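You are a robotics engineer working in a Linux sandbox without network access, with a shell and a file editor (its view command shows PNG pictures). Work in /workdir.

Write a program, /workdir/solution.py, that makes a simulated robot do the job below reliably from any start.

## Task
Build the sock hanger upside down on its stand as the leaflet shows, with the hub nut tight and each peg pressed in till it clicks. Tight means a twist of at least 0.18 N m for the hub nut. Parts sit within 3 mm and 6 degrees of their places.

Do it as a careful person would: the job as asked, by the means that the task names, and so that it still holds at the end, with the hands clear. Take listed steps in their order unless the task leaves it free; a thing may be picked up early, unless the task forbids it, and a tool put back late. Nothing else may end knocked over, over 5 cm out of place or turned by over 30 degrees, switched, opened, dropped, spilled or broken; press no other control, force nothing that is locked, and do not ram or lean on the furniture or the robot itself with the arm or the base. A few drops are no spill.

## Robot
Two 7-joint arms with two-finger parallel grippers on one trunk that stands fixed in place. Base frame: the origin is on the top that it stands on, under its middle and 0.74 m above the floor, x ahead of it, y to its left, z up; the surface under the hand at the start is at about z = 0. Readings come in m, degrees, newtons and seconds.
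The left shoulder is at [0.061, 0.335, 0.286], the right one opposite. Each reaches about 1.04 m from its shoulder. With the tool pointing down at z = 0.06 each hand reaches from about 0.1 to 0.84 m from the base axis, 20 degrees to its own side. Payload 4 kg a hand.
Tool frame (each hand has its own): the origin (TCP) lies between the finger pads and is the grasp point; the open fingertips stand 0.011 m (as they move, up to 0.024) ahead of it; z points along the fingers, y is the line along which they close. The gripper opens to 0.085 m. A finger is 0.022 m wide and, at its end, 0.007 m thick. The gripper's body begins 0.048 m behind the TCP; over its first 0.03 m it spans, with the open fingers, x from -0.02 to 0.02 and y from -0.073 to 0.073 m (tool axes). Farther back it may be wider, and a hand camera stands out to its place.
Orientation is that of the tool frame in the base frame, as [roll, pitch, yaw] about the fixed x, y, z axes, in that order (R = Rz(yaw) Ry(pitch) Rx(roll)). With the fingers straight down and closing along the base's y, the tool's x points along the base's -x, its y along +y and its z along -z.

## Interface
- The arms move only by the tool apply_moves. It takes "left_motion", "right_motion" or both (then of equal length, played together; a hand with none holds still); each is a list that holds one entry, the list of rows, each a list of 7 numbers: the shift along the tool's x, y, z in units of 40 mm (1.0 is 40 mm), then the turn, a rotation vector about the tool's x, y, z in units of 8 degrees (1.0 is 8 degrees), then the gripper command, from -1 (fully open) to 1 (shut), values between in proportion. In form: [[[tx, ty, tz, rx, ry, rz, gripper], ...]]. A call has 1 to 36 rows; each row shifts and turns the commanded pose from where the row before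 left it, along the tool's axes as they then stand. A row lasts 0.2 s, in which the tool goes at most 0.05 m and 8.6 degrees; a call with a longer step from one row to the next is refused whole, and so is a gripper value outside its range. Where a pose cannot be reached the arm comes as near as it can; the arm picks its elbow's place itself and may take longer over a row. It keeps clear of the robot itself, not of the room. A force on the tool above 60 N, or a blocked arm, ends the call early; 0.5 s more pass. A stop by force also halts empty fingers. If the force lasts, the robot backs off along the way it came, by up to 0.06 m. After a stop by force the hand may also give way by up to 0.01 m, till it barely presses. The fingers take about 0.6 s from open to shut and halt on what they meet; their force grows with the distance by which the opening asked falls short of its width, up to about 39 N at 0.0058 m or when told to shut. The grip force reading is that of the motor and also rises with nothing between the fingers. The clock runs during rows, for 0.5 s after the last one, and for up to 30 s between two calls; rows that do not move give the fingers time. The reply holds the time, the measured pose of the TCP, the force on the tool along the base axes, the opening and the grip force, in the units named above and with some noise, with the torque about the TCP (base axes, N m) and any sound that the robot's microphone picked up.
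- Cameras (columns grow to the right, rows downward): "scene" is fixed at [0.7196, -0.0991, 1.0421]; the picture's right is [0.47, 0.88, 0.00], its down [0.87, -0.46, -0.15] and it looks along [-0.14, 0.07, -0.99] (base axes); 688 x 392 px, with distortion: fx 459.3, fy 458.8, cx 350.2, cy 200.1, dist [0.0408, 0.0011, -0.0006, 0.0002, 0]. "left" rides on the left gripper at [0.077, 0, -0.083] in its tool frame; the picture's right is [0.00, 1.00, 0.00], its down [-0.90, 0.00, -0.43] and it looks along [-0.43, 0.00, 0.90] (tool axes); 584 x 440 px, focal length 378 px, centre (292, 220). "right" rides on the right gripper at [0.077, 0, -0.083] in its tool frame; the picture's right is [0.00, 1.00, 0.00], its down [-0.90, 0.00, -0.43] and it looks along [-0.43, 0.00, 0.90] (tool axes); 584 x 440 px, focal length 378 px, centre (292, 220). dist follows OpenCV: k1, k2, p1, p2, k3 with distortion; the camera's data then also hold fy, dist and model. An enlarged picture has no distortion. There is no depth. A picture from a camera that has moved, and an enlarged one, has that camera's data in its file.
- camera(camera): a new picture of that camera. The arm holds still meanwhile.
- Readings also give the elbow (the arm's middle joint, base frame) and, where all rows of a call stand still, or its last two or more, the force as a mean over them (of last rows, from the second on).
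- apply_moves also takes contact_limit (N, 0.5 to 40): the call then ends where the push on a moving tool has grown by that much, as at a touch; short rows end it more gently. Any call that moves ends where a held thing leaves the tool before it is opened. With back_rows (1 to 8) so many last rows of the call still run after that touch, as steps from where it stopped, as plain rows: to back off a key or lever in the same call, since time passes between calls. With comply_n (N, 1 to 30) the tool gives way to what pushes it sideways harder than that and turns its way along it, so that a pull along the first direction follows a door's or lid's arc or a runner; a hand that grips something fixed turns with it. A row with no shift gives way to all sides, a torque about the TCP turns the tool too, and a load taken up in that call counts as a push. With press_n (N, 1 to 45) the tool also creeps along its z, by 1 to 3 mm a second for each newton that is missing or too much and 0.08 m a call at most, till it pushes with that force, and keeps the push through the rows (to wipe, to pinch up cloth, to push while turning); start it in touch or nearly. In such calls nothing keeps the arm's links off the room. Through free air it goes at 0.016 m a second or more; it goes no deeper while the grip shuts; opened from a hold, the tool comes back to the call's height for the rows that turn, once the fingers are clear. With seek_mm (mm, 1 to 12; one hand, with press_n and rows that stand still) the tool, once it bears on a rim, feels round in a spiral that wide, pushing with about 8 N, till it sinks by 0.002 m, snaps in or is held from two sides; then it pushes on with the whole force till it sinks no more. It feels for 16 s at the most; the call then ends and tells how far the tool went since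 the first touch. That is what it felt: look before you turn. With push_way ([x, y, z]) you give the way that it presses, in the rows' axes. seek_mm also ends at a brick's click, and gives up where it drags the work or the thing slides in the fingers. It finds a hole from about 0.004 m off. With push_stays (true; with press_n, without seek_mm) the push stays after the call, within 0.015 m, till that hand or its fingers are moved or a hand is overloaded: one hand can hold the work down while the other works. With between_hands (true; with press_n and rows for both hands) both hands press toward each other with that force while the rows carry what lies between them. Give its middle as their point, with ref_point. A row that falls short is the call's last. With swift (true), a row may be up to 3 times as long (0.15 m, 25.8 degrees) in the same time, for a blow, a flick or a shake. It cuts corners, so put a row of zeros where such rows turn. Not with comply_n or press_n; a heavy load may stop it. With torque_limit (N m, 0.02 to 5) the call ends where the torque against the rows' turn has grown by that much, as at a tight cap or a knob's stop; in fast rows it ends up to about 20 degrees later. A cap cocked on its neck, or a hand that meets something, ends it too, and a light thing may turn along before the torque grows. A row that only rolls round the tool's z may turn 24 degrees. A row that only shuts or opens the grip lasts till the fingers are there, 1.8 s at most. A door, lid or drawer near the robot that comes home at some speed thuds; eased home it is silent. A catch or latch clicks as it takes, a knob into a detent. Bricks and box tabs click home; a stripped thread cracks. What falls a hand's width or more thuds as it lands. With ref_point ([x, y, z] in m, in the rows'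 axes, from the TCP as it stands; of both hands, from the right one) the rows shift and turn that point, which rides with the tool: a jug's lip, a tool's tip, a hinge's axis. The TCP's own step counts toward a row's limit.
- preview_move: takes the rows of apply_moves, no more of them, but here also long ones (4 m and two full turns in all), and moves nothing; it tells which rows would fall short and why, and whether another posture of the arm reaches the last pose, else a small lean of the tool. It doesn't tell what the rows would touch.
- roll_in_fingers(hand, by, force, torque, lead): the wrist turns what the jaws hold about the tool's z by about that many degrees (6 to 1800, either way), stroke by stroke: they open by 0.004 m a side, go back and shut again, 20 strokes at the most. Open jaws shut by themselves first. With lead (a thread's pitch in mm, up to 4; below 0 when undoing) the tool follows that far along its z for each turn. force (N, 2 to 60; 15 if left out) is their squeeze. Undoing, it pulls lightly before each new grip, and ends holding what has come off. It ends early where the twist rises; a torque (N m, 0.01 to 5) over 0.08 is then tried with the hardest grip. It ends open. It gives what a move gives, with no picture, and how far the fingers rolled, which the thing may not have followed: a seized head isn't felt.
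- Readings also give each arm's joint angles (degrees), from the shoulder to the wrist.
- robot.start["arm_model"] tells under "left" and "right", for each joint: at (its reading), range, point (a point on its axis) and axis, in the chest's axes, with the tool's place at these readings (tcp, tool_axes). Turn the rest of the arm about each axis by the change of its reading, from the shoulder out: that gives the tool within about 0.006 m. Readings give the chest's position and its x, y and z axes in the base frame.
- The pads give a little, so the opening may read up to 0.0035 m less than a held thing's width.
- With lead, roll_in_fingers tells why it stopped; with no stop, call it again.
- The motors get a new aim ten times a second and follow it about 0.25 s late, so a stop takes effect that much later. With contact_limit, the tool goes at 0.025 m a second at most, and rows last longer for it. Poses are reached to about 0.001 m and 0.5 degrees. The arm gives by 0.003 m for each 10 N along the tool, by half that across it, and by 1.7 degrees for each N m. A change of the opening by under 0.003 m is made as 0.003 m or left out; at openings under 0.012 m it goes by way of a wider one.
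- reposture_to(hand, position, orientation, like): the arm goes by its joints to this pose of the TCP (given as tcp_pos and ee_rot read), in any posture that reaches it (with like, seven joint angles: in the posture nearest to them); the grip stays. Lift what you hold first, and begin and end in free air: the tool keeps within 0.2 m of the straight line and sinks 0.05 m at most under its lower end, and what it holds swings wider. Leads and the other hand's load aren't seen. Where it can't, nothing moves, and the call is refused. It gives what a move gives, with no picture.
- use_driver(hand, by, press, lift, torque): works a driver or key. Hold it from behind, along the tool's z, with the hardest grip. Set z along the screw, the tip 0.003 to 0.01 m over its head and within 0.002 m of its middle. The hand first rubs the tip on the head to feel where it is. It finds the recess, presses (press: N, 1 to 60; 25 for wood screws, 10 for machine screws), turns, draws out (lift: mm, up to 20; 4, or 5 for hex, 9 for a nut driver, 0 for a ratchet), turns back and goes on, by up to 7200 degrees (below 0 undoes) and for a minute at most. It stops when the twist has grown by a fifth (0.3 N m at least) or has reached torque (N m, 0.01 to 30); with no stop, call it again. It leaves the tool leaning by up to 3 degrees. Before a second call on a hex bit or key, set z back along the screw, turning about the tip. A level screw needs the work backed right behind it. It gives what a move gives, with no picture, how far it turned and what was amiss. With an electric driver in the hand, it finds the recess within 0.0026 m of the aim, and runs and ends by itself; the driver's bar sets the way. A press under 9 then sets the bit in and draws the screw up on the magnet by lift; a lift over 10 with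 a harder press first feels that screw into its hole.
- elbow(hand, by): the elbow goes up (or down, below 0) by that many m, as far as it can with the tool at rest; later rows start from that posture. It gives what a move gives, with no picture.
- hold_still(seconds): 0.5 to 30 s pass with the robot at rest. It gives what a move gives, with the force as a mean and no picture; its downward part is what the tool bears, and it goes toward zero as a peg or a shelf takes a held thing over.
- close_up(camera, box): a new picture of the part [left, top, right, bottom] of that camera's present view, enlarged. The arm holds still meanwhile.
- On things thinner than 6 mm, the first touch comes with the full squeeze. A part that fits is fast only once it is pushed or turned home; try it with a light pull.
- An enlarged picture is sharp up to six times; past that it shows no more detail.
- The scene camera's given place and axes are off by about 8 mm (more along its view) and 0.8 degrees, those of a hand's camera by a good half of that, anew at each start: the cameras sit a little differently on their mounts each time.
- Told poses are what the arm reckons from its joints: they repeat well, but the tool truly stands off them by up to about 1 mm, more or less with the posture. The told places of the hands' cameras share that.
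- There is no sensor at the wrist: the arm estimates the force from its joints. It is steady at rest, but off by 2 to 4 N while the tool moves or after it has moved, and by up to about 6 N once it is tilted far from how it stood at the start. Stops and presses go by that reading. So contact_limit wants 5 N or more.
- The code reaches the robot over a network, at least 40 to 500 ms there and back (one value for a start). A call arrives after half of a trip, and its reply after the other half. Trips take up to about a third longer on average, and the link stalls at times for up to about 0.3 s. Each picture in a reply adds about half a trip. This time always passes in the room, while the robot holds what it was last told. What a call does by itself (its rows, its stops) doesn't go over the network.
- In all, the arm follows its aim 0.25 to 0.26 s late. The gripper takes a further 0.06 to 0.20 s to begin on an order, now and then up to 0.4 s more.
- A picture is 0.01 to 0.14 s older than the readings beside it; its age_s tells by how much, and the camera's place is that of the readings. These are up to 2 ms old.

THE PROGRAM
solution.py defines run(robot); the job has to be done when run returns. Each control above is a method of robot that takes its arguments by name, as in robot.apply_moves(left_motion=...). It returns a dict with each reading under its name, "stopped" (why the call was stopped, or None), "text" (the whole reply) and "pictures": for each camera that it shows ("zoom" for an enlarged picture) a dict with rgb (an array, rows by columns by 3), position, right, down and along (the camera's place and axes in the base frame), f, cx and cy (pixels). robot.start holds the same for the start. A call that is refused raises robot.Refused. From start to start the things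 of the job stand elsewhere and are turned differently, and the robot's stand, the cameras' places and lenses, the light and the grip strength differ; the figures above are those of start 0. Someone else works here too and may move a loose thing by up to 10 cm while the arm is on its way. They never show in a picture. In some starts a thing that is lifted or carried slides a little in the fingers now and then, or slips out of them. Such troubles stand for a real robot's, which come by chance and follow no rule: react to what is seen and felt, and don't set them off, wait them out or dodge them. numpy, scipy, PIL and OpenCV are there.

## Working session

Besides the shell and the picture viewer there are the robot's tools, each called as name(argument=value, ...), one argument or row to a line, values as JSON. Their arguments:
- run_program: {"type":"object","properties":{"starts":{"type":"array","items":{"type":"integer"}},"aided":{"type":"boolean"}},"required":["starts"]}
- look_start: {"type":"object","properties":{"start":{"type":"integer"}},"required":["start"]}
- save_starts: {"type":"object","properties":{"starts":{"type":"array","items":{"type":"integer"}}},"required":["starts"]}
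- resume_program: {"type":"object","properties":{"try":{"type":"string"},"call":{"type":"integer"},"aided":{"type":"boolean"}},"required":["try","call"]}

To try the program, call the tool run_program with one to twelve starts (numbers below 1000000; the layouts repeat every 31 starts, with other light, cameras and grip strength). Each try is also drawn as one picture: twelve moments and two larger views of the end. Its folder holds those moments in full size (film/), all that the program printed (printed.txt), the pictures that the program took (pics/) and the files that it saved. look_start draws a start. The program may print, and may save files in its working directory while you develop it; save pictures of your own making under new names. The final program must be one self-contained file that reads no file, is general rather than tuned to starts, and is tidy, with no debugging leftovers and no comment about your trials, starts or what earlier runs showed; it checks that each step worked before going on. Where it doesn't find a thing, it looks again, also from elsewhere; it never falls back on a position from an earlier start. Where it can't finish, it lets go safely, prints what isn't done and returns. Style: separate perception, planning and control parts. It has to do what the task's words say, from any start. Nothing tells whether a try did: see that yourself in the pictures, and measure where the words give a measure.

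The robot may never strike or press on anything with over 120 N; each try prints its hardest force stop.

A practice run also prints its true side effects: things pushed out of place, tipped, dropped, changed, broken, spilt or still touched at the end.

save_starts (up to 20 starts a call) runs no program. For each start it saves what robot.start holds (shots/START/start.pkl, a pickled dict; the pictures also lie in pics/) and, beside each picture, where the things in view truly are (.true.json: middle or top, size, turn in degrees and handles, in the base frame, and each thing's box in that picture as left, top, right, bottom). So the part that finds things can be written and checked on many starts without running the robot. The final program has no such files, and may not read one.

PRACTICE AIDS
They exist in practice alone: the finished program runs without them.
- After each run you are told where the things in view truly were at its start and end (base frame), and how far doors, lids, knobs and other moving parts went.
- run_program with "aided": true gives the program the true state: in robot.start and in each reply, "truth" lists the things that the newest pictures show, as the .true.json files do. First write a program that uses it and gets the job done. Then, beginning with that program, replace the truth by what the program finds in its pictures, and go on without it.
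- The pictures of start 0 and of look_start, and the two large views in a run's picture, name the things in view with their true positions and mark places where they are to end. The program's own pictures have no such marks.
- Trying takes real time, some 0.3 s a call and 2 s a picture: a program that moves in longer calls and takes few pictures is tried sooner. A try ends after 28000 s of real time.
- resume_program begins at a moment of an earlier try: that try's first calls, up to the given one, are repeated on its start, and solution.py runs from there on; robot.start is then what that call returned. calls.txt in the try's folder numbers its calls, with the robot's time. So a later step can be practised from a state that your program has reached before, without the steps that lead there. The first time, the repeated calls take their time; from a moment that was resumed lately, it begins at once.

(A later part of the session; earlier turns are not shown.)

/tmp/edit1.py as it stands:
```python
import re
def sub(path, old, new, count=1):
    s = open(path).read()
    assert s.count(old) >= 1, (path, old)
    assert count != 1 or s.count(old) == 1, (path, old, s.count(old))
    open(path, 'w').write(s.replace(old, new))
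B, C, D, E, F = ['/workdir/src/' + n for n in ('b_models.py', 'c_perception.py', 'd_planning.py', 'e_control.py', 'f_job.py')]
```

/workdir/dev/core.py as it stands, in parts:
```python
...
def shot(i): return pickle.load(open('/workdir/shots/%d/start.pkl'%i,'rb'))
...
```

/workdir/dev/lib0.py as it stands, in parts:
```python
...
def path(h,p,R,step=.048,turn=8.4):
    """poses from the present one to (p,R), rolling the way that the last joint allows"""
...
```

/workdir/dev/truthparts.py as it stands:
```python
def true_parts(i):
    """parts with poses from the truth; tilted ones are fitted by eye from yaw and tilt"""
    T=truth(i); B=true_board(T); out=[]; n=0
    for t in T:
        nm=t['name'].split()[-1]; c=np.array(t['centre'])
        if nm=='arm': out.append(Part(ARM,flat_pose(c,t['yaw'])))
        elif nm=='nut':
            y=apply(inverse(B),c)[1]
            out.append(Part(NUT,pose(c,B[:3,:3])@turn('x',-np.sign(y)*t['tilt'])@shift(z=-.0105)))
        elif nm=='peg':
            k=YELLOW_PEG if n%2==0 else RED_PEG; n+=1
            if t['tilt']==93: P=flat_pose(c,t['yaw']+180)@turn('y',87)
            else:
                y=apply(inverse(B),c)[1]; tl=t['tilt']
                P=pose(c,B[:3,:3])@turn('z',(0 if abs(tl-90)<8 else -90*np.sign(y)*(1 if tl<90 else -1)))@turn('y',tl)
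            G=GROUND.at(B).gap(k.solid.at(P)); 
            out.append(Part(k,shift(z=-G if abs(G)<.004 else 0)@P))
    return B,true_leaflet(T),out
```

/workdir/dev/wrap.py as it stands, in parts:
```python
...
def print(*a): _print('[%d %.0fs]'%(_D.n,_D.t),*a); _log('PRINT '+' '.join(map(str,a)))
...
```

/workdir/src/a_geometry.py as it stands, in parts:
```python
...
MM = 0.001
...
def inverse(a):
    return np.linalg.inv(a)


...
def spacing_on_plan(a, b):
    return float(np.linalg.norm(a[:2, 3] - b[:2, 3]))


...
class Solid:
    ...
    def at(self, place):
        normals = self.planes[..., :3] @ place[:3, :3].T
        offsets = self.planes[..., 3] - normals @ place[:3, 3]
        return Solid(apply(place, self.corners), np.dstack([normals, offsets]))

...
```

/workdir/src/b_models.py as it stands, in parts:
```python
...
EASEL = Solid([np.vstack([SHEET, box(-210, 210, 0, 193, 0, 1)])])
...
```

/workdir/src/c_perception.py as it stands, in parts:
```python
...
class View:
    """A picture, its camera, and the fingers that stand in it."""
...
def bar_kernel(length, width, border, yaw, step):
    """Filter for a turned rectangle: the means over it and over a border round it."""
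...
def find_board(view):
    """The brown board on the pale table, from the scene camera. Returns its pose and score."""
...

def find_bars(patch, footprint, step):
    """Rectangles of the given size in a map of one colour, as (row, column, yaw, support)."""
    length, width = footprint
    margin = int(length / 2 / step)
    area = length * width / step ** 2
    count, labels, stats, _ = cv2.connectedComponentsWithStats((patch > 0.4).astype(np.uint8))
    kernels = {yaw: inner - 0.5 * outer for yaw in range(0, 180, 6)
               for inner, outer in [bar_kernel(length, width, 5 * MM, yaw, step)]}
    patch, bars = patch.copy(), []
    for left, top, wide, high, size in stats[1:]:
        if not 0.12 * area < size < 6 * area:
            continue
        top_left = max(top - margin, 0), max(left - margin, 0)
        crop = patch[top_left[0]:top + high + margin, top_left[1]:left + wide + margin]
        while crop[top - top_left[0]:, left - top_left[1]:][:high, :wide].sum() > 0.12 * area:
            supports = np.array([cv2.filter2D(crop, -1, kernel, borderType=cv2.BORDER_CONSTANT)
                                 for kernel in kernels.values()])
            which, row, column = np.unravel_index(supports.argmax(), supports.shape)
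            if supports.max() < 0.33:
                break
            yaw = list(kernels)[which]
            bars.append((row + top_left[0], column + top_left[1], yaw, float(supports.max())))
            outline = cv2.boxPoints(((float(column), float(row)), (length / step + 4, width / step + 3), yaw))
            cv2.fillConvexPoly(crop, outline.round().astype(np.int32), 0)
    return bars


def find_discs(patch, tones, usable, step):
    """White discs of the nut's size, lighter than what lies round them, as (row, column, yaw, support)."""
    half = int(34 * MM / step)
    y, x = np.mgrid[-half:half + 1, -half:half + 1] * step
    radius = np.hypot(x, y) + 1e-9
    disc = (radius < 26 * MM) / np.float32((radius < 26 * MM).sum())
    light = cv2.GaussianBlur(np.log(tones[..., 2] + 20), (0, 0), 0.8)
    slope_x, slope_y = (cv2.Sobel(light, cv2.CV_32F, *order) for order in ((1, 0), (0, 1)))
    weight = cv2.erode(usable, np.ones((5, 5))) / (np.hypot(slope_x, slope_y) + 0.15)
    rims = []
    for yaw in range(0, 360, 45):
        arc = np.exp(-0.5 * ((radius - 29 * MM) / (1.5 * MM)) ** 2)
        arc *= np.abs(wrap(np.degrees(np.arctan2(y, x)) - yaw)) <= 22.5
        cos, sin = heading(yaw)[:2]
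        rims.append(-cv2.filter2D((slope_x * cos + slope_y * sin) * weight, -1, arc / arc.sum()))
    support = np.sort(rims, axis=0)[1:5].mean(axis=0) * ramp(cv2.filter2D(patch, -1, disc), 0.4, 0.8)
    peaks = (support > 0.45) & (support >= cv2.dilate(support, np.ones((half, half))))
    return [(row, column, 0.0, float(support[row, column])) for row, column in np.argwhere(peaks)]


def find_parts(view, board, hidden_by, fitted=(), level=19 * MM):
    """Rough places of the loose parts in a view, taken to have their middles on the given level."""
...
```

View /workdir/pics/m.png

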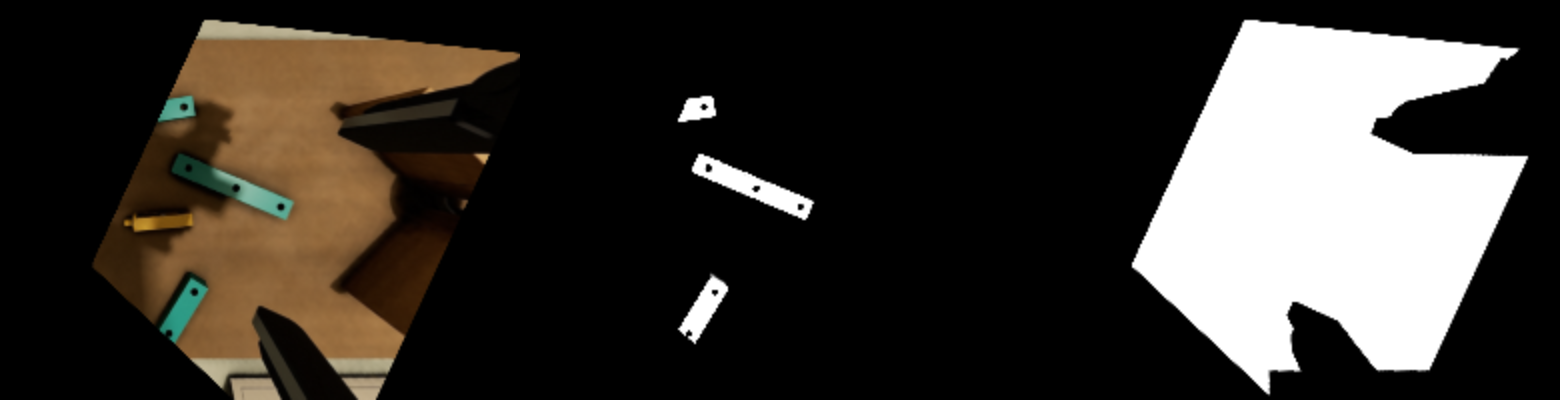

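```bash
cd /workdir; for k in arm "hub nut" "peg"; do echo $k: $(grep -h "inspect -> [a-z]* *$k\|inspect -> $k" runs/01[012]*/trace.txt | sed 's/.* s//' | sort -n | awk '{printf "%.2f ",$1}' | cut -c1-170); done
cat > /tmp/det.py <<'EOF'
import sys; sys.path.insert(0,'/workdir/dev')
from rp import *
exec(open('/workdir/dev/truthparts.py').read())
t0=time.time()
for i in range(12):
    v=View(shot(i)['pictures']['scene']); B,L,parts=true_parts(i); b,_=find_board(v); v.pose=B@inverse(b)@v.pose
    t=time.time(); found=find_parts(v,B,[EASEL.at(L)]); t=time.time()-t
    miss=[p.kind.name[0] for p in parts if not any(q.kind is p.kind and spacing_on_plan(p.pose,q.pose)<.012 for q in found)]
    false=['%s%.2f'%(q.kind.name[0],q.score) for q in found if not any(q.kind is p.kind and spacing_on_plan(p.pose,q.pose)<.012 for p in parts)]
    print(i,'miss',''.join(miss),'false',' '.join(false),'%.1fs'%t,end=' | ')
print()
EOF
python /tmp/det.py
cat > /tmp/e5.py <<'EOF'
exec(open('/tmp/edit1.py').read())
s = open(C).read()
a, b = s.index('def find_bars('), s.index('def find_discs(')
s = s[:a] + '''def find_bars(patch, footprint, step):
    """Rectangles of the given size in a map of one colour, as (row, column, yaw, support)."""
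    length, width = np.divide(footprint, step)
    _, labels, stats, _ = cv2.connectedComponentsWithStats((patch > 0.4).astype(np.uint8))
    patch = patch * ((stats[labels, cv2.CC_STAT_AREA] < 6 * length * width) | (labels == 0))
    yaws = range(0, 180, 6)
    supports = np.array([cv2.filter2D(patch, -1, inner - 0.5 * outer, borderType=cv2.BORDER_CONSTANT)
                         for inner, outer in (bar_kernel(*footprint, 5 * MM, yaw, step) for yaw in yaws)])
    best = supports.max(axis=0)
    peaks = np.argwhere((best > 0.33) & (best >= cv2.dilate(best, np.ones((3, 3)))))
    unclaimed, bars = patch.copy(), []
    for row, column in sorted(peaks, key=lambda peak: -best[tuple(peak)]):
        yaw = yaws[supports[:, row, column].argmax()]
        outline = cv2.boxPoints(((float(column), float(row)), (length + 2, width + 1), yaw)).round().astype(np.int32)
        inside = cv2.fillConvexPoly(np.zeros(patch.shape, np.uint8), outline, 1) > 0
        if unclaimed[inside].sum() > 0.6 * patch[inside].sum():
            bars.append((row, column, yaw, float(best[row, column])))
            unclaimed[inside] = 0
    return bars


''' + s[b:]
open(C, 'w').write(s)
EOF
python /tmp/e5.py; python /tmp/det.py
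```

```text
arm: 0.79 0.95 0.96 0.96 0.97 0.97 0.97 0.97 0.98 0.98 0.98 0.98 0.98 0.98 0.98 0.98 0.98 0.99 0.99 0.99 0.99 0.99 0.99 0.99 0.99 0.99 1.00 1.00 1.00 1.00 1.00 1.00 1.00 1.00
hub nut: 0.71 0.74 0.74 0.75 0.76 0.78 0.78 0.78 0.78 0.78 0.81 0.87
peg: 0.51 0.52 0.52 0.53 0.56 0.67 0.68 0.69 0.70 0.71 0.72 0.72 0.73 0.73 0.74 0.74 0.74 0.76 0.77 0.77 0.77 0.78 0.78 0.79 0.79 0.79 0.79 0.81 0.81 0.81 0.81 0.82 0.82 0.82
0 miss  false h0.50 0.3s | 1 miss  false h0.47 h0.53 0.3s | 2 miss  false h0.48 h0.46 0.3s | 3 miss  false h0.46 0.4s | 4 miss  false h0.48 h0.53 h0.62 h0.49 h0.46 0.4s | 5 miss  false h0.52 0.4s | 6 miss  false  0.4s | 7 miss  false y0.34 0.4s | 8 miss  false h0.61 h0.46 h0.49 h0.46 h0.45 0.4s | 9 miss  false h0.51 h0.46 h0.47 0.4s | 10 miss  false h0.50 0.4s | 11 miss  false h0.48 0.4s | 
0 miss  false h0.50 0.6s | 1 miss  false h0.47 h0.53 0.6s | 2 miss  false h0.48 h0.46 0.6s | 3 miss  false h0.46 0.6s | 4 miss  false h0.48 h0.53 h0.62 h0.49 h0.46 0.6s | 5 miss  false h0.52 0.6s | 6 miss  false  0.6s | 7 miss  false y0.34 0.6s | 8 miss  false h0.61 h0.46 h0.49 h0.46 h0.45 0.7s | 9 miss  false h0.51 h0.46 h0.47 0.7s | 10 miss  false h0.50 0.7s | 11 miss  false h0.48 0.7s | 
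```

```bash
cd /workdir; wc -l src/*.py; cat src/a_geometry.py src/b_models.py
```

```text
  228 src/a_geometry.py
  166 src/b_models.py
  377 src/c_perception.py
  363 src/d_planning.py
  188 src/e_control.py
  675 src/f_job.py
 1997 total
"""Build the sock hanger on its stand: four arms, the hub nut, four yellow and four red pegs.

Arms are laid on the hub pins and the nut is screwed down by one hand. Each peg is picked up
by one hand and passed to the other, which holds it end on and presses it in.

Parts of this file: geometry, models, perception, planning, control and the job itself.
Poses are 4 x 4 matrices; lengths are in m unless marked as mm; angles are in degrees.
"""
import itertools
from contextlib import suppress
from dataclasses import dataclass, field
from functools import lru_cache

import cv2
import numpy as np
from scipy.ndimage import gaussian_filter1d
from scipy.spatial import ConvexHull
from scipy.spatial.transform import Rotation

# =============================================================================
# Geometry
# =============================================================================

MM = 0.001
UP = np.array([0.0, 0.0, 1.0])
SAME = np.eye(4)


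def unit(v):
    v = np.asarray(v, float)
    return v / np.maximum(np.linalg.norm(v, axis=-1, keepdims=True), 1e-12)


def pose(position=(0, 0, 0), axes=None):
    result = np.eye(4)
    result[:3, 3] = position
    if axes is not None:
        result[:3, :3] = axes
    return result


def shift(x=0.0, y=0.0, z=0.0):
    return pose((x, y, z))


def turn(axis, degrees):
    """Rotation about the x, y or z axis."""
    result = np.eye(4)
    i, j = {"x": (1, 2), "y": (2, 0), "z": (0, 1)}[axis]
    cos, sin = np.cos(np.radians(degrees)), np.sin(np.radians(degrees))
    result[[i, i, j, j], [i, j, i, j]] = cos, -sin, sin, cos
    return result


def twist(six):
    """Pose from a shift and a rotation vector in degrees."""
    return pose(six[:3], Rotation.from_rotvec(six[3:6], degrees=True).as_matrix())


def untwist(a):
    return np.concatenate([a[:3, 3], Rotation.from_matrix(a[:3, :3]).as_rotvec(degrees=True)])


def frame(position, z, x):
    """Pose with the given z axis and an x axis as near as can be to x."""
    z = unit(z)
    x = unit(np.asarray(x, float) - z * np.dot(x, z))
    return pose(position, np.column_stack([x, np.cross(z, x), z]))


def inverse(a):
    return np.linalg.inv(a)


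def apply(a, points):
    return np.asarray(points, float) @ a[:3, :3].T + a[:3, 3]


def heading(degrees):
    return np.array([np.cos(np.radians(degrees)), np.sin(np.radians(degrees)), 0.0])


def yaw_of(v):
    return float(np.degrees(np.arctan2(v[1], v[0])))


def wrap(degrees, period=360.0):
    return (degrees + period / 2) % period - period / 2


def flat_pose(position, yaw):
    return pose(position) @ turn("z", yaw)


def tool_down(position, yaw):
    return frame(position, -UP, heading(yaw))


def distance(a, b):
    return float(np.linalg.norm(a[:3, 3] - b[:3, 3]))


def spacing_on_plan(a, b):
    return float(np.linalg.norm(a[:2, 3] - b[:2, 3]))


def angle(a, b):
    """Degrees between the orientations of two poses."""
    return float(np.degrees(np.arccos(np.clip(((a[:3, :3] * b[:3, :3]).sum() - 1) / 2, -1, 1))))


def angle_between(u, v):
    return float(np.degrees(np.arccos(np.clip(unit(u) @ unit(v), -1, 1))))


def ramp(values, low, high):
    return np.clip((values - low) / (high - low), 0, 1)


def box(x0, x1, y0, y1, z0, z1):
    """Corners of a box given in mm."""
    return np.array(list(itertools.product((x0, x1), (y0, y1), (z0, z1))), float) * MM


def lathe(*profile, x=0.0, y=0.0, sides=24):
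    """Corners of a convex round body about an upright axis, from (radius, z) pairs in mm."""
    t = np.linspace(0, 2 * np.pi, sides, endpoint=False)
    return np.vstack([np.column_stack([x + r * np.cos(t), y + r * np.sin(t), np.full(sides, z)])
                      for r, z in profile]) * MM


def prism(half_width, *outline):
    """Corners of a body that extends along x, from (y, z) pairs in mm."""
    return np.array([(x, y, z) for x in (-half_width, half_width) for y, z in outline]) * MM


def fourfold(corners):
    return [apply(turn("z", 90 * k), corners) for k in range(4)]


def padded(tables):
    """Stacks tables of unequal length by repeating their rows."""
    length = max(len(table) for table in tables)
    return np.array([np.resize(table, (length, table.shape[1])) for table in tables])


class Solid:
    """A set of convex bodies, kept as corners and face planes."""

    def __init__(self, corners, planes=None):
        if planes is None:
            planes = [np.unique(ConvexHull(body).equations.round(7), axis=0) for body in corners]
        self.corners = corners if isinstance(corners, np.ndarray) else padded(corners)
        self.planes = planes if isinstance(planes, np.ndarray) else padded(planes)

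    @staticmethod
    def union(solids):
        return Solid([body for s in solids for body in s.corners], [body for s in solids for body in s.planes])

    def some(self, which):
        return Solid(self.corners[which], self.planes[which])

    def ranges(self, points):
        """For each body and point, a lower bound of their distance."""
        return (self.planes[..., :3] @ np.reshape(points, (-1, 3)).T + self.planes[..., 3:]).max(axis=1)

    def near(self, point, radius):
        return self.some(self.ranges(point)[:, 0] < radius)

    def at(self, place):
        normals = self.planes[..., :3] @ place[:3, :3].T
        offsets = self.planes[..., 3] - normals @ place[:3, 3]
        return Solid(apply(place, self.corners), np.dstack([normals, offsets]))

    def beyond(self, other):
        """For each pair of bodies, how far the other's lies outside the best face of this one's."""
        heights = self.planes[..., :3].reshape(-1, 3) @ other.corners.reshape(-1, 3).T
        heights = heights.reshape(self.planes.shape[:2] + other.corners.shape[:2]).min(axis=3)
        return (heights + self.planes[..., 3:]).max(axis=1)

    def gap(self, other):
        """A lower bound of the distance between two solids; below 0 where they overlap."""
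        if not len(self.corners):
            return np.inf
        return float(np.maximum(self.beyond(other), other.beyond(self).T).min())

    def hides(self, points, eye):
        """Which of the points lie behind or inside one of the bodies, as seen from eye."""
        normals = self.planes[..., :3]
        height = normals @ points.T + self.planes[..., 3:] + 0.1 * MM
        slope = normals @ (eye - points).T
        reach = -height / np.where(np.abs(slope) < 1e-12, 1e-12, slope)
        enter = np.where(slope < 0, reach, 0.0).max(axis=1)
        leave = np.where(slope >= 0, reach, 1.0).min(axis=1)
        return (np.maximum(enter, 0) < np.minimum(leave, 1)).any(axis=0)


class Shape:
    """The edges of convex bodies and of bores in them (x, y, z, radius in mm, and facing)."""

    def __init__(self, bodies, bores=(), spacing=1.0 * MM):
        self.solid, self.spacing, edges = Solid(bodies), spacing, []
        for corners in bodies:
            hull = ConvexHull(corners)
            normals = hull.equations[:, :3]
            for i, others in enumerate(hull.neighbors):
                for k, j in enumerate(others):
                    if j > i and normals[i] @ normals[j] < 0.9999:
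                        a, b = corners[np.delete(hull.simplices[i], k)]
                        edges.append((a, b, normals[i], normals[j]))
        for x, y, z, radius, facing in bores:
            rim = lathe((radius, z), x=x, y=y, sides=16)
            edges += [(a, b, facing * UP, -facing * UP) for a, b in zip(rim, np.roll(rim, 1, axis=0))]
        self.starts, self.ends, self.normals_a, self.normals_b = np.transpose(edges, (1, 0, 2))

    def visible_edges(self, eye):
        """Points and directions along the outlines and sharp edges that show from eye."""
        ways = unit(eye - (self.starts + self.ends) / 2)
        cos_a, cos_b = (self.normals_a * ways).sum(1), (self.normals_b * ways).sum(1)
        smooth = (self.normals_a * self.normals_b).sum(1) > 0.9
        shown = np.flatnonzero(np.where(smooth, cos_a * cos_b < 0, np.maximum(cos_a, cos_b) > 0.25))
        spans = self.ends[shown] - self.starts[shown]
        counts = np.ceil(np.linalg.norm(spans, axis=1) / self.spacing).astype(int)
        which = np.repeat(np.arange(len(shown)), counts)
        share = (np.arange(len(which)) - (np.cumsum(counts) - counts)[which] + 0.5) / counts[which]
        points = self.starts[shown][which] + spans[which] * share[:, None]
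        seen = ~self.solid.hides(points, eye)
        return points[seen], unit(spans)[which][seen]


# =============================================================================
# Models of the kit, of what stands around it and of the gripper (tables in mm)
# =============================================================================

# The board's origin is on the table under the hub; its x runs toward the two peg rails.
BOARD_TOP, STAND_TOP = 12 * MM, 76 * MM
SLAB = box(-350, 350, -165, 165, 0, 12)
RAILS = [box(x - 13, x + 13, -111, 134, 12, 23.5) for x in (185.3, 250.3)]
WALLS = [apply(turn("z", 45), wall) for wall in fourfold(box(36.3, 130, -6, 6, 12, 76))]
BOARD = Shape([SLAB] + RAILS + WALLS, spacing=5 * MM)
GROUND = Solid([box(-2000, 2000, -2000, 2000, -50, 0), SLAB] + RAILS)
STAND = Solid(WALLS + [lathe((38, 12), (38, 87), sides=8), lathe((4.5, 76), (4.5, 95.5), sides=8)])
HUB_ON_BOARD = shift(z=STAND_TOP) @ turn("z", 45)

# The hub's origin is the middle of its disc's top; its x runs through a pin.
HUB = Shape([lathe((36, -4.5), (36, 0), sides=48), lathe((4, 0), (4, 18.5), (3, 19.5), sides=12)]
            + fourfold(box(10.7, 23.8, 10.7, 23.8, 0, 9.2))
            + fourfold(lathe((3, 0), (3, 10), (2, 11), x=21, sides=12)), spacing=1.5 * MM)

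# The leaflet's origin is the middle of its lower edge; it leans back along its y.
SHEET_ON_LEAFLET = shift(z=4 * MM) @ turn("x", 60)
SHEET = apply(SHEET_ON_LEAFLET, box(-210, 210, 0, 300, -1, 0))
EASEL = Solid([np.vstack([SHEET, box(-210, 210, 0, 193, 0, 1)])])
PRINTED_STROKES = np.array([(77, 113, 175, 15), (175, 113, 77, 15), (-90, 43, 45, 75), (-55, 120, 7, 23),
                            (-93, 178, -7, 205), (-72, 218, -32, 165), (-201, 8, 201, 8), (-201, 140, 201, 140),
                            (-201, 8, -201, 271), (-100, 8, -100, 271), (201, 8, 201, 271)]) * MM

# An arm's x runs outward, from its pin hole to its middle and outer peg holes.
PIN_HOLE, MIDDLE_HOLE, OUTER_HOLE = -50.7, -3.6, 46.4
ARM_BODY = box(-60.5, 60.5, -10, 10, -6, 6)
ARM_ON_HUB = shift(x=(21 - PIN_HOLE) * MM, z=6 * MM)

# The nut's origin is the middle of its underside.
NUT_ON_HUB, NUT_ON_STUD = shift(z=12 * MM), shift(z=19 * MM)

# A peg's z runs from its jaws to its stem; its flat flanks face along y.
PEG_HALF_LENGTH, PEG_COLLAR, PEG_STEM = 33.5 * MM, 24.4 * MM, 9.1 * MM
PEG_BODY = np.array([(sx * half, sy * 6.05, z) for half, z in ((3.1, -33.5), (5.75, -22.9), (8, 21.4))
                     for sx in (-1, 1) for sy in (-1, 1)]) * MM


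@dataclass(frozen=True, eq=False)
class Kind:
    """A kind of part.

    footprint: length and width of its patch of colour from above.
    lies: its resting poses in a level frame at that patch's middle, x along its length.
    grips: tool poses in its own frame with which it can be fitted, the best first.
    width: its width between the jaws in such a grip.
    leeway: how far (m, degrees) a hold may be from such a grip.
    """

    name: str
    count: int
    shape: Shape
    solid: Solid
    footprint: tuple
    lies: tuple
    grips: tuple
    width: float
    leeway: tuple


def peg_kind(name):
    return Kind(name, 4,
                Shape([PEG_BODY, lathe((8.25, 21.4), (8.25, 24.4)),
                       lathe((2.9, 24.4), (2.9, 32.7), (2.1, 33.5), sides=16)]),
                Solid([PEG_BODY, lathe((8.4, 21.4), (8.4, 24.4), sides=8), box(-2.9, 2.9, -2.9, 2.9, 24.4, 33.5)]),
                footprint=(61 * MM, 13 * MM),
                lies=tuple(turn("z", end) @ turn("y", 87) @ turn("z", roll) @ shift(z=2 * MM)
                           for end in (0, 180) for roll in (0, 90)),
                grips=tuple(shift(z=depth * MM) @ turn("z", flip)
                            for depth in (-33.5, -27, -37.5, -41.5, -20, -8) for flip in (0, 180)),
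                width=12.1 * MM, leeway=(12 * MM, 40))


ARM = Kind("arm", 4, Shape([ARM_BODY], [(x, 0, 6, 3.55, 1) for x in (PIN_HOLE, MIDDLE_HOLE, OUTER_HOLE)]),
           Solid([ARM_BODY]), footprint=(121 * MM, 20 * MM), lies=(SAME, turn("z", 180), turn("x", 90)),
           grips=tuple(tool_down((x * MM, 0, 20.5 * MM), 180) for x in (0, 12, -8)),
           width=20 * MM, leeway=(10 * MM, 18))
NUT = Kind("hub nut", 1,
           Shape([lathe((29, 0), (29, 2.2), sides=48), lathe((14, 2.2), (14, 19), (12, 21), sides=32)]),
           Solid([lathe((30, 0), (30, 2.2), sides=8), lathe((14.5, 2.2), (14.5, 21), sides=8)]),
           footprint=(58 * MM, 58 * MM), lies=(shift(z=-6 * MM), turn("x", 180) @ shift(z=-13 * MM)),
           grips=tuple(tool_down((0, 0, 28.5 * MM), yaw) for yaw in range(0, 360, 45)),
           width=28 * MM, leeway=(2 * MM, 4))
YELLOW_PEG, RED_PEG = peg_kind("yellow peg"), peg_kind("red peg")
KINDS = (ARM, NUT, YELLOW_PEG, RED_PEG)
PEG_HOLES = {YELLOW_PEG: MIDDLE_HOLE * MM, RED_PEG: OUTER_HOLE * MM}


@dataclass(eq=False)
class Part:
    kind: Kind
    pose: np.ndarray
    score: float = 1.0

    def solid(self):
        return self.kind.solid.at(self.pose)

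    def level_frame(self):
        """A level frame at the part's middle, x along its length."""
        place = self.pose @ inverse(self.kind.lies[0])
        return flat_pose(place[:3, 3], yaw_of(place[:3, 0]))


@dataclass(eq=False)
class Load:
    """A part between the jaws: its pose in the tool's frame and the width at which it is held."""

    kind: Kind
    in_hand: np.ndarray
    width: float


def arm_seat(hub, index):
    return hub @ turn("z", 90 * index) @ ARM_ON_HUB


def peg_seat(arm, kind):
    return arm @ shift(x=PEG_HOLES[kind], z=6 * MM + PEG_COLLAR) @ turn("x", 180)


def seat_on(hub, kind, index):
    """Where a part belongs in the finished hanger."""
    if kind is NUT:
        return hub @ NUT_ON_HUB
    return arm_seat(hub, index) if kind is ARM else peg_seat(arm_seat(hub, index), kind)


HANGER = Solid.union([kind.solid.at(seat_on(SAME, kind, index)) for kind in KINDS for index in range(kind.count)])
CROSS = Shape([apply(arm_seat(SAME, index), ARM_BODY) for index in range(4)], spacing=2 * MM)

TRUNK = Solid([lathe((75, 0), (75, 500), sides=8)])
FULL_OPENING = 85 * MM
CAMERA_ON_TOOL = pose((0.077, 0, -0.083), np.column_stack([(0, 1, 0), (-0.9027, 0, -0.4303), (-0.4303, 0, 0.9027)]))
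FINGERS = slice(10)


def fingertip(opening):
    """How far the fingertips stand ahead of the TCP."""
    return float(np.sqrt((57.5 * MM) ** 2 - (opening / 2 - 5.5 * MM) ** 2)) - 32.8 * MM


def gripper(opening):
    return gripper_for_mm(round(opening / MM))


@lru_cache(maxsize=None)
def gripper_for_mm(opening):
    """The fingers with their links, then the gripper's body, the wrist and the camera."""
    y, z = opening / 2, fingertip(opening * MM) / MM
    crank = np.radians(33.8) - np.arcsin((y - 5) / 57.1)
    knee_y, knee_z = 30.6 + 31.8 * np.cos(crank), -83.4 + 31.8 * np.sin(crank)
    one_side = [prism(11, (y, z), (y + 7, z), (y + 7, z - 38), (y, z - 38)),
                prism(10, (y + 7, z - 5.5), (y + 11, z - 5.5), (y + 14, z - 9), (y + 14, z - 38), (y + 7, z - 38)),
                prism(13.5, (y + 2, z - 38), (y + 14, z - 36), (y + 30, z - 46), (y + 32, z - 56), (y + 2, z - 50)),
                prism(13.5, (y + 20, z - 50), (y + 32, z - 49), (knee_y + 8, knee_z), (knee_y, knee_z - 8),
                      (knee_y - 8, knee_z)),
                prism(19.5, (y + 2, z - 40), (y + 13, z - 42), (19, -78), (7, -78))]
    return Solid([body * [1, side, 1] for body in one_side for side in (1, -1)]
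                 + [box(-20, 20, -37, 37, -78, -48), box(-14, 14, -62, 62, -92, -72),
                    lathe((44, -140), (42, -78), sides=8), lathe((60, -360), (52, -140), sides=8),
                    box(40, 98, -25, 25, -120, -78)])
```

```bash
cd /workdir; cat src/c_perception.py
```

```text
# =============================================================================
# Perception
# =============================================================================

class View:
    """A picture, its camera, and the fingers that stand in it."""

    def __init__(self, picture, correction=SAME, opening=None):
        self.tones = picture["rgb"].astype(np.float32)
        axes = np.column_stack([picture[key] for key in ("right", "down", "along")])
        self.told = pose(picture["position"], Rotation.from_matrix(axes).as_matrix())
        self.pose = self.told @ correction
        self.focal = np.array([picture["f"], picture.get("fy", picture["f"])])
        self.centre = np.array([picture["cx"], picture["cy"]]) - 0.5
        self.dist = np.array(picture.get("dist", np.zeros(5)), float)
        self.tool = self.told @ inverse(CAMERA_ON_TOOL)
        self.fingers = [] if opening is None else [gripper(opening).some(FINGERS).at(self.tool)]

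    @property
    def eye(self):
        return self.pose[:3, 3]

    def pixels(self, local):
        """Pixels of points given in the camera's axes."""
        x, y = np.moveaxis(local[..., :2] / np.maximum(local[..., 2:], 0.01), -1, 0)
        k1, k2, p1, p2, k3 = self.dist
        r2 = x * x + y * y
        radial = 1 + r2 * (k1 + r2 * (k2 + r2 * k3))
        return np.stack([x * radial + 2 * p1 * x * y + p2 * (r2 + 2 * x * x),
                         y * radial + p1 * (r2 + 2 * y * y) + 2 * p2 * x * y], axis=-1) * self.focal + self.centre

    def project(self, points):
        return self.pixels(apply(inverse(self.pose), points))

    def contains(self, pixels, margin=0):
        size = np.array(self.tones.shape[1::-1])
        return ((pixels >= margin) & (pixels <= size - 1 - margin)).all(axis=-1)

    def shows(self, points, hidden_by=()):
        points = np.reshape(points, (-1, 3))
        seen = self.contains(self.project(points), 3)
        for solid in self.fingers + list(hidden_by):
            seen &= ~solid.hides(points, self.eye)
        return seen

    def open_area(self, hidden_by):
        """Mask of the picture: 1 where none of the solids stands in the way."""
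        mask = np.ones(self.tones.shape[:2], np.float32)
        for solid in self.fingers + list(hidden_by):
            for corners in self.project(solid.corners):
                cv2.fillConvexPoly(mask, cv2.convexHull(np.clip(corners, -1e4, 1e4).astype(np.int32)), 0)
        return mask


def sample(image, pixels):
    """Values of an image at a two-dimensional table of pixels; 0 outside it."""
    return cv2.remap(image, pixels.astype(np.float32), None, cv2.INTER_LINEAR)


class Plan:
    """A level rectangle of the room, drawn to scale from one view."""

    def __init__(self, view, place, half_length, half_width, step):
        self.place, self.step = place @ shift(-half_length, -half_width), step
        columns, rows = np.meshgrid(np.arange(0, 2 * half_length, step), np.arange(0, 2 * half_width, step))
        self.pixels = view.project(apply(self.place, np.dstack([columns, rows, np.zeros_like(rows)])))

    def draw(self, image):
        return sample(image, self.pixels)

    def pose_at(self, row, column, yaw=0.0):
        return self.place @ shift(column * self.step, row * self.step) @ turn("z", yaw)


# ----- Fitting models to the edges in pictures -----

def find_edges(view, pixels, normals, reach):
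    """Offset along each normal of the clearest colour step within reach (px), and its strength."""
    blur = max(0.8, reach / 10)
    half = int(reach + 3 * blur) + 1
    steps = np.arange(-half, half + 1)
    along = normals[:, ::-1] * [1, -1]
    limit = np.array(view.tones.shape[1::-1]) - 1
    profile = np.mean([sample(view.tones, np.clip((pixels + along * side * blur)[:, None]
                                                  + normals[:, None] * steps[:, None], 0, limit))
                       for side in (-1.5, -0.5, 0.5, 1.5)], axis=0)
    slope = gaussian_filter1d(profile, blur, axis=1, order=1) * blur * 2.5 / (profile.mean(axis=1, keepdims=True) + 30)
    grey = slope.mean(axis=2, keepdims=True)
    strength = np.sqrt(grey[..., 0] ** 2 + 3 * ((slope - grey) ** 2).sum(axis=2))
    inner, offsets = strength[:, 1:-1], steps[1:-1]
    peak = (inner >= strength[:, :-2]) & (inner >= strength[:, 2:]) & (np.abs(offsets) <= reach)
    best = (np.sqrt(inner) * np.exp(-0.5 * (offsets / reach) ** 2) * peak).argmax(axis=1)
    rows = np.arange(len(best))
    before, at, after = (strength[rows, best + k] for k in range(3))
    fine = np.clip(0.5 * (before - after) / np.minimum(before - 2 * at + after, -1e-9), -0.5, 0.5)
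    return offsets[best] + fine, at * peak[rows, best]


class Sight:
    """The edges of one shape as they should show in one view, and the picture's edges near them."""

    def __init__(self, view, shape, hidden_by=()):
        self.view, self.shape, self.hidden_by = view, shape, hidden_by

    def lay_out(self, local):
        """Takes the shape's pose in the camera's axes; returns the pixels of its edges."""
        points, ways = self.shape.visible_edges(inverse(local)[:3, 3])
        seen = self.view.shows(apply(self.view.pose @ local, points), self.hidden_by)
        self.points = points[seen]
        pixels = self.view.pixels(apply(local, self.points))
        ahead = self.view.pixels(apply(local, self.points + ways[seen] * 0.1 * MM))
        self.normals = unit(ahead - pixels)[:, ::-1] * [1, -1]
        return pixels

    def match(self, local, reach):
        pixels = self.lay_out(local)
        self.found, self.strength, self.slack = pixels, np.zeros(0), np.zeros(0)
        if len(pixels):
            reach = float(np.clip(reach * self.view.focal[0] / max(local[2, 3], 0.05), 2.0, 80.0))
            offsets, self.strength = find_edges(self.view, pixels, self.normals, reach)
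            self.found, self.slack = pixels + self.normals * offsets[:, None], np.full(len(pixels), reach / 4)

    def misses(self, local):
        return ((self.view.pixels(apply(local, self.points)) - self.found) * self.normals).sum(axis=1)


def fit_edges(sights, locals_of, spread, reaches):
    """Finds the parameters, about 0 within spread, that bring the shapes onto their edges.

    locals_of gives each shape's pose in its camera's axes; reaches (mm) narrow the search step
    by step. Returns the parameters and the share of the expected edges that were found.
    """
    spread = np.asarray(spread, float)
    x = np.zeros(len(spread))

    def misses(values):
        return np.concatenate([sight.misses(local) for sight, local in zip(sights, locals_of(values))])

    for reach in reaches:
        for sight, local in zip(sights, locals_of(x)):
            sight.match(local, reach * MM)
        strength = np.concatenate([sight.strength for sight in sights])
        slack = np.concatenate([sight.slack for sight in sights])
        if len(strength) < 25:
            return x, 0.0
        base = misses(x)
        slopes = np.column_stack([(misses(x + way * spread * 1e-3) - base) / 1e-3 for way in np.eye(len(x))])
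        trust, step = np.minimum(strength / 0.25, 1) ** 2 / (4 * slack) ** 2, np.zeros(len(x))
        for leniency in (4, 2, 1.4, 1, 1, 1):
            weights = trust / (1 + ((base + slopes @ step) / (slack * leniency)) ** 2) ** 2
            step = -np.linalg.solve(slopes.T @ (slopes * weights[:, None]) + np.eye(len(x)),
                                    slopes.T @ (weights * base) + x / spread)
        x = x + step * spread
    return x, float(((np.abs(misses(x)) < 2 * slack) * np.minimum(strength / 0.15, 1)).mean())


NEAR, FINE = (6, 4.5, 3, 2, 1.5, 1, 0.7, 0.5), (3, 2, 1.5, 1, 0.7, 0.5, 0.5)


def fit_pose(views, shape, guess, spread, reaches=FINE, hidden_by=(), axes=None):
    """Fits a pose near guess. spread holds three shifts (mm) and three turns, along the given
    axes or else the shape's own. Returns the pose and its score."""
    about = guess if axes is None else pose(guess[:3, 3], axes[:3, :3])
    rest = inverse(about) @ guess
    lefts = [inverse(view.pose) @ about for view in views]
    x, score = fit_edges([Sight(view, shape, hidden_by) for view in views],
                         lambda values: [left @ twist(values) @ rest for left in lefts],
                         np.maximum(spread, 1e-3) * [MM, MM, MM, 1, 1, 1], reaches)
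    return about @ twist(x) @ rest, score


def search_pose(view, shape, guess, half_range, step, yaws=(0,), hidden_by=()):
    """Of the level shifts and turns of guess, the one whose edges the picture supports best."""
    local = inverse(view.pose) @ guess
    sight = Sight(view, shape, hidden_by)
    if not len(sight.lay_out(local)):
        return guess
    blur = max(1.0, 0.6 * step * view.focal[0] / local[2, 3])
    smooth = cv2.GaussianBlur(np.log(view.tones + 20), (0, 0), blur)
    slope_x, slope_y = (cv2.Sobel(smooth, cv2.CV_32F, *order, scale=blur / 3.2) for order in ((1, 0), (0, 1)))
    offsets = np.arange(-half_range, half_range + step / 2, step)
    shifts = np.array(list(itertools.product(offsets, offsets, [0.0])))
    best, best_support = guess, -1.0
    for yaw in yaws:
        pixels = view.project(apply(guess @ turn("z", yaw), sight.points) + shifts[:, None])
        across = sample(slope_x, pixels) * sight.normals[:, :1] + sample(slope_y, pixels) * sight.normals[:, 1:]
        support = np.sqrt(np.minimum(np.linalg.norm(across, axis=2), 0.6)).mean(axis=1)
        if support.max() > best_support:
            best, best_support = pose(shifts[support.argmax()]) @ guess @ turn("z", yaw), support.max()
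    return best


# ----- The board, the leaflet and the cameras' true places -----

def bar_kernel(length, width, border, yaw, step):
    """Filter for a turned rectangle: the means over it and over a border round it."""
    half = int(np.hypot(length / 2 + border, width / 2 + border) / step) + 1
    y, x = np.mgrid[-half:half + 1, -half:half + 1] * step
    cos, sin = heading(yaw)[:2]
    outside = np.maximum(np.abs(x * cos + y * sin) - length / 2, np.abs(y * cos - x * sin) - width / 2)
    inner = ramp(outside, step / 2, -step / 2)
    outer = ramp(outside, border + step / 2, border - step / 2) - inner
    return (inner / inner.sum()).astype(np.float32), (outer / outer.sum()).astype(np.float32)


def find_board(view):
    """The brown board on the pale table, from the scene camera. Returns its pose and score."""
    plan = Plan(view, shift(0.5, 0, BOARD_TOP), 0.7, 0.8, 8 * MM)
    warmth = plan.draw(np.log((view.tones[..., 0] + 8) / (view.tones[..., 1] + 8)).clip(-0.1, 0.4))
    best, best_support = None, -1.0
    for yaw in range(0, 180, 3):
        inner, outer = bar_kernel(0.70, 0.33, 0.03, yaw, plan.step)
        support = cv2.filter2D(warmth, -1, inner - outer, borderType=cv2.BORDER_CONSTANT)
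        if support.max() > best_support:
            best, best_support = plan.pose_at(*np.unravel_index(support.argmax(), support.shape), yaw), support.max()
    return max((fit_pose([view], BOARD, best @ shift(z=-BOARD_TOP) @ turn("z", flip), (15, 15, 12, 0.7, 0.7, 3),
                         (20, 14, 10, 7, 5, 4, 3)) for flip in (0, 180)), key=lambda fit: fit[1])


def find_leaflet(view, board):
    """The printed sheet that leans behind the board. Returns its pose and score."""
    light = np.log(view.tones.mean(axis=2) + 20)
    paper = cv2.morphologyEx(light, cv2.MORPH_CLOSE, np.ones((9, 9), np.uint8))
    ink = ramp(paper - light, 0.04, 0.5) * ramp(paper - np.percentile(light, 80), -0.9, -0.5)
    ink = (ink * view.open_area([BOARD.solid.at(board)])).astype(np.float32)
    strokes = np.linspace(PRINTED_STROKES[:, :2], PRINTED_STROKES[:, 2:], 14).reshape(-1, 2)
    strokes = apply(SHEET_ON_LEAFLET, np.column_stack([strokes, np.zeros(len(strokes))]))

    def best_of(places, blur):
        evidence = cv2.GaussianBlur(ink, (0, 0), blur) - cv2.GaussianBlur(ink, (0, 0), 4 * blur)
        support = sample(evidence, view.project([apply(place, strokes) for place in places])).mean(axis=1)
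        return places[support.argmax()], float(support.max())

    rough, _ = best_of([board @ turn("z", side) @ flat_pose((x, y, 0), yaw) for side in (0, 180)
                        for yaw in range(-15, 16, 3) for x in np.arange(-0.25, 0.25, 0.012)
                        for y in np.arange(0.165, 0.32, 0.012)], 2.0)
    steps = np.arange(-0.012, 0.013, 0.003)
    return best_of([rough @ flat_pose((x, y, 0), yaw) for x in steps for y in steps for yaw in range(-3, 4)], 1.0)


def calibrate(views, board):
    """Fits a hand camera's place on its mount to several views of the stand.

    Returns the camera's correction, the poses of board and hub, and the score.
    """
    hub = search_pose(views[0], HUB, board @ HUB_ON_BOARD, 32 * MM, 2 * MM)
    board = flat_pose([*hub[:2, 3], 0], yaw_of(board[:3, 0]))
    sights = [Sight(view, shape) for view in views for shape in (BOARD, HUB)]
    lefts = [inverse(view.told) for view in views]

    def unpack(x):
        placed = board @ flat_pose(x[6:9], x[9])
        return twist(x[:6]), placed, placed @ HUB_ON_BOARD @ flat_pose((x[10], x[11], 0), x[12])

    def locals_of(x):
        correction, *placed = unpack(x)
        return [inverse(correction) @ left @ place for left in lefts for place in placed]

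    spread = [5 * MM] * 3 + [0.6] * 3 + [6 * MM, 6 * MM, 3 * MM, 1.0] + [0.5 * MM, 0.5 * MM, 2.0]
    x, score = fit_edges(sights, locals_of, spread, (16, 12, 9, 6, 4, 3, 2, 1.5, 1, 0.7))
    return (*unpack(x), score)


# ----- Loose parts -----

def colour_maps(tones, on_board):
    """For each kind of part, how much each pixel has its colour, from 0 to 1.

    The lit wood of the board serves to take out the colour cast of light and camera.
    """
    chroma, brightness = -np.diff(np.log(tones + 6), axis=2), tones.max(axis=2)
    wood = chroma[on_board & (brightness > 100)]
    if len(wood) > 500:
        chroma = chroma - np.median(wood, axis=0) + np.float32((0.35, 0.5))
    warm, sunny, lit = chroma[..., 0], chroma[..., 1], ramp(brightness, 22, 36)
    golden = sunny + 0.14 * ramp(brightness, 190, 250)
    return {ARM: lit * ramp(warm, -0.04, -0.2) * ramp(sunny, 0.55, 0.4),
            NUT: ramp(brightness, 60, 100) * ramp(np.hypot(warm - 0.12, sunny - 0.17), 0.28, 0.18),
            YELLOW_PEG: lit * ramp(golden - 1.9 * warm, 0.08, 0.22) * ramp(golden, 0.38, 0.5) * ramp(warm, -0.1, 0),
            RED_PEG: lit * ramp(warm - sunny, 0.12, 0.35) * ramp(sunny, 0.6, 0.45)}


def find_bars(patch, footprint, step):
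    """Rectangles of the given size in a map of one colour, as (row, column, yaw, support)."""
    length, width = np.divide(footprint, step)
    _, labels, stats, _ = cv2.connectedComponentsWithStats((patch > 0.4).astype(np.uint8))
    patch = patch * ((stats[labels, cv2.CC_STAT_AREA] < 6 * length * width) | (labels == 0))
    yaws = range(0, 180, 6)
    supports = np.array([cv2.filter2D(patch, -1, inner - 0.5 * outer, borderType=cv2.BORDER_CONSTANT)
                         for inner, outer in (bar_kernel(*footprint, 5 * MM, yaw, step) for yaw in yaws)])
    best = supports.max(axis=0)
    peaks = np.argwhere((best > 0.33) & (best >= cv2.dilate(best, np.ones((3, 3)))))
    unclaimed, bars = patch.copy(), []
    for row, column in sorted(peaks, key=lambda peak: -best[tuple(peak)]):
        yaw = yaws[supports[:, row, column].argmax()]
        outline = cv2.boxPoints(((float(column), float(row)), (length + 2, width + 1), yaw)).round().astype(np.int32)
        inside = cv2.fillConvexPoly(np.zeros(patch.shape, np.uint8), outline, 1) > 0
        if unclaimed[inside].sum() > 0.6 * patch[inside].sum():
            bars.append((row, column, yaw, float(best[row, column])))
            unclaimed[inside] = 0
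    return bars


def find_discs(patch, tones, usable, step):
    """White discs of the nut's size, lighter than what lies round them, as (row, column, yaw, support)."""
    half = int(34 * MM / step)
    y, x = np.mgrid[-half:half + 1, -half:half + 1] * step
    radius = np.hypot(x, y) + 1e-9
    disc = (radius < 26 * MM) / np.float32((radius < 26 * MM).sum())
    light = cv2.GaussianBlur(np.log(tones[..., 2] + 20), (0, 0), 0.8)
    slope_x, slope_y = (cv2.Sobel(light, cv2.CV_32F, *order) for order in ((1, 0), (0, 1)))
    weight = cv2.erode(usable, np.ones((5, 5))) / (np.hypot(slope_x, slope_y) + 0.15)
    rims = []
    for yaw in range(0, 360, 45):
        arc = np.exp(-0.5 * ((radius - 29 * MM) / (1.5 * MM)) ** 2)
        arc *= np.abs(wrap(np.degrees(np.arctan2(y, x)) - yaw)) <= 22.5
        cos, sin = heading(yaw)[:2]
        rims.append(-cv2.filter2D((slope_x * cos + slope_y * sin) * weight, -1, arc / arc.sum()))
    support = np.sort(rims, axis=0)[1:5].mean(axis=0) * ramp(cv2.filter2D(patch, -1, disc), 0.4, 0.8)
    peaks = (support > 0.45) & (support >= cv2.dilate(support, np.ones((half, half))))
    return [(row, column, 0.0, float(support[row, column])) for row, column in np.argwhere(peaks)]


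def find_parts(view, board, hidden_by, fitted=(), level=19 * MM):
    """Rough places of the loose parts in a view, taken to have their middles on the given level."""
    plan = Plan(view, board @ shift(y=0.04, z=level), 0.52, 0.3, 2 * MM)
    tones = plan.draw(cv2.GaussianBlur(view.tones, (0, 0), max(0.5, 0.6 * MM * view.focal[0] / view.eye[2])))
    usable = plan.draw(view.open_area(hidden_by))
    on_board = plan.draw(view.open_area([Solid([SLAB]).at(board)])) < 0.5
    parts = []
    for kind, colour in colour_maps(tones, on_board & (usable > 0.5)).items():
        patch = colour * usable * plan.draw(view.open_area([part.solid() for part in fitted if part.kind is kind]))
        hits = find_discs(patch, tones, usable, plan.step) if kind is NUT else find_bars(patch, kind.footprint, plan.step)
        parts += [Part(kind, plan.pose_at(row, column, yaw) @ kind.lies[0], support) for row, column, yaw, support in hits]
    return parts


def locate(views, rough, ground, hidden_by=()):
    """Tries the ways in which a roughly placed part may lie, fits the best and sets it on the ground."""
    kind, eye = rough.kind, views[0].eye

    def lifted(place, rise):
        return pose((place[:3, 3] - eye) * rise / (place[2, 3] - eye[2])) @ place

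    def hover(place):
        return ground.gap(kind.solid.at(place))

    best, best_merit = rough.pose, -1.0
    for slide, rise in itertools.product((0, -8, 8, -16, 16), (0, -11)):
        place = lifted(rough.level_frame() @ shift(x=slide * MM), rise * MM)
        for lie in kind.lies:
            fitted, score = fit_pose(views, kind.shape, place @ lie, (4, 4, 4, 8, 8, 6), NEAR, hidden_by, place)
            merit = score - 0.4 * ramp(abs(hover(fitted)), 4 * MM, 12 * MM)
            if merit > best_merit:
                best, best_merit = fitted, merit
        if rise and best_merit > 0.74:
            break
    best, score = fit_pose(views, kind.shape, best, (3, 3, 3, 6, 6, 6), FINE, hidden_by)
    return Part(kind, lifted(best, -hover(best)) if abs(hover(best)) < 6 * MM else best, score)


def fit_load(view, tool, load):
    """Where a held part sits in the jaws, allowing for its having slid. Returns the load and its score."""
    best, best_score = load.in_hand, -1.0
    pads = shift(z=fingertip(load.width) - 6 * MM)
    slides = [(0, 0, 0), (0, 0, 0)] + list(itertools.product((0, -7, 7), (0, 7, -7), (0, -14, 14, -30, 30)))
    for count, (x, z, pitch) in enumerate(slides):
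        guess = pads @ shift(x=x * MM, z=z * MM) @ turn("y", pitch) @ inverse(pads) @ load.in_hand
        fitted, score = fit_pose([view], load.kind.shape, tool @ guess, (3, 0.8, 3, 1, 6, 1),
                                 NEAR if count else FINE, axes=tool)
        if score > best_score + 0.03:
            best, best_score = inverse(tool) @ fitted, score
        if count and best_score > 0.66:
            break
    return Load(load.kind, best, load.width), best_score
```

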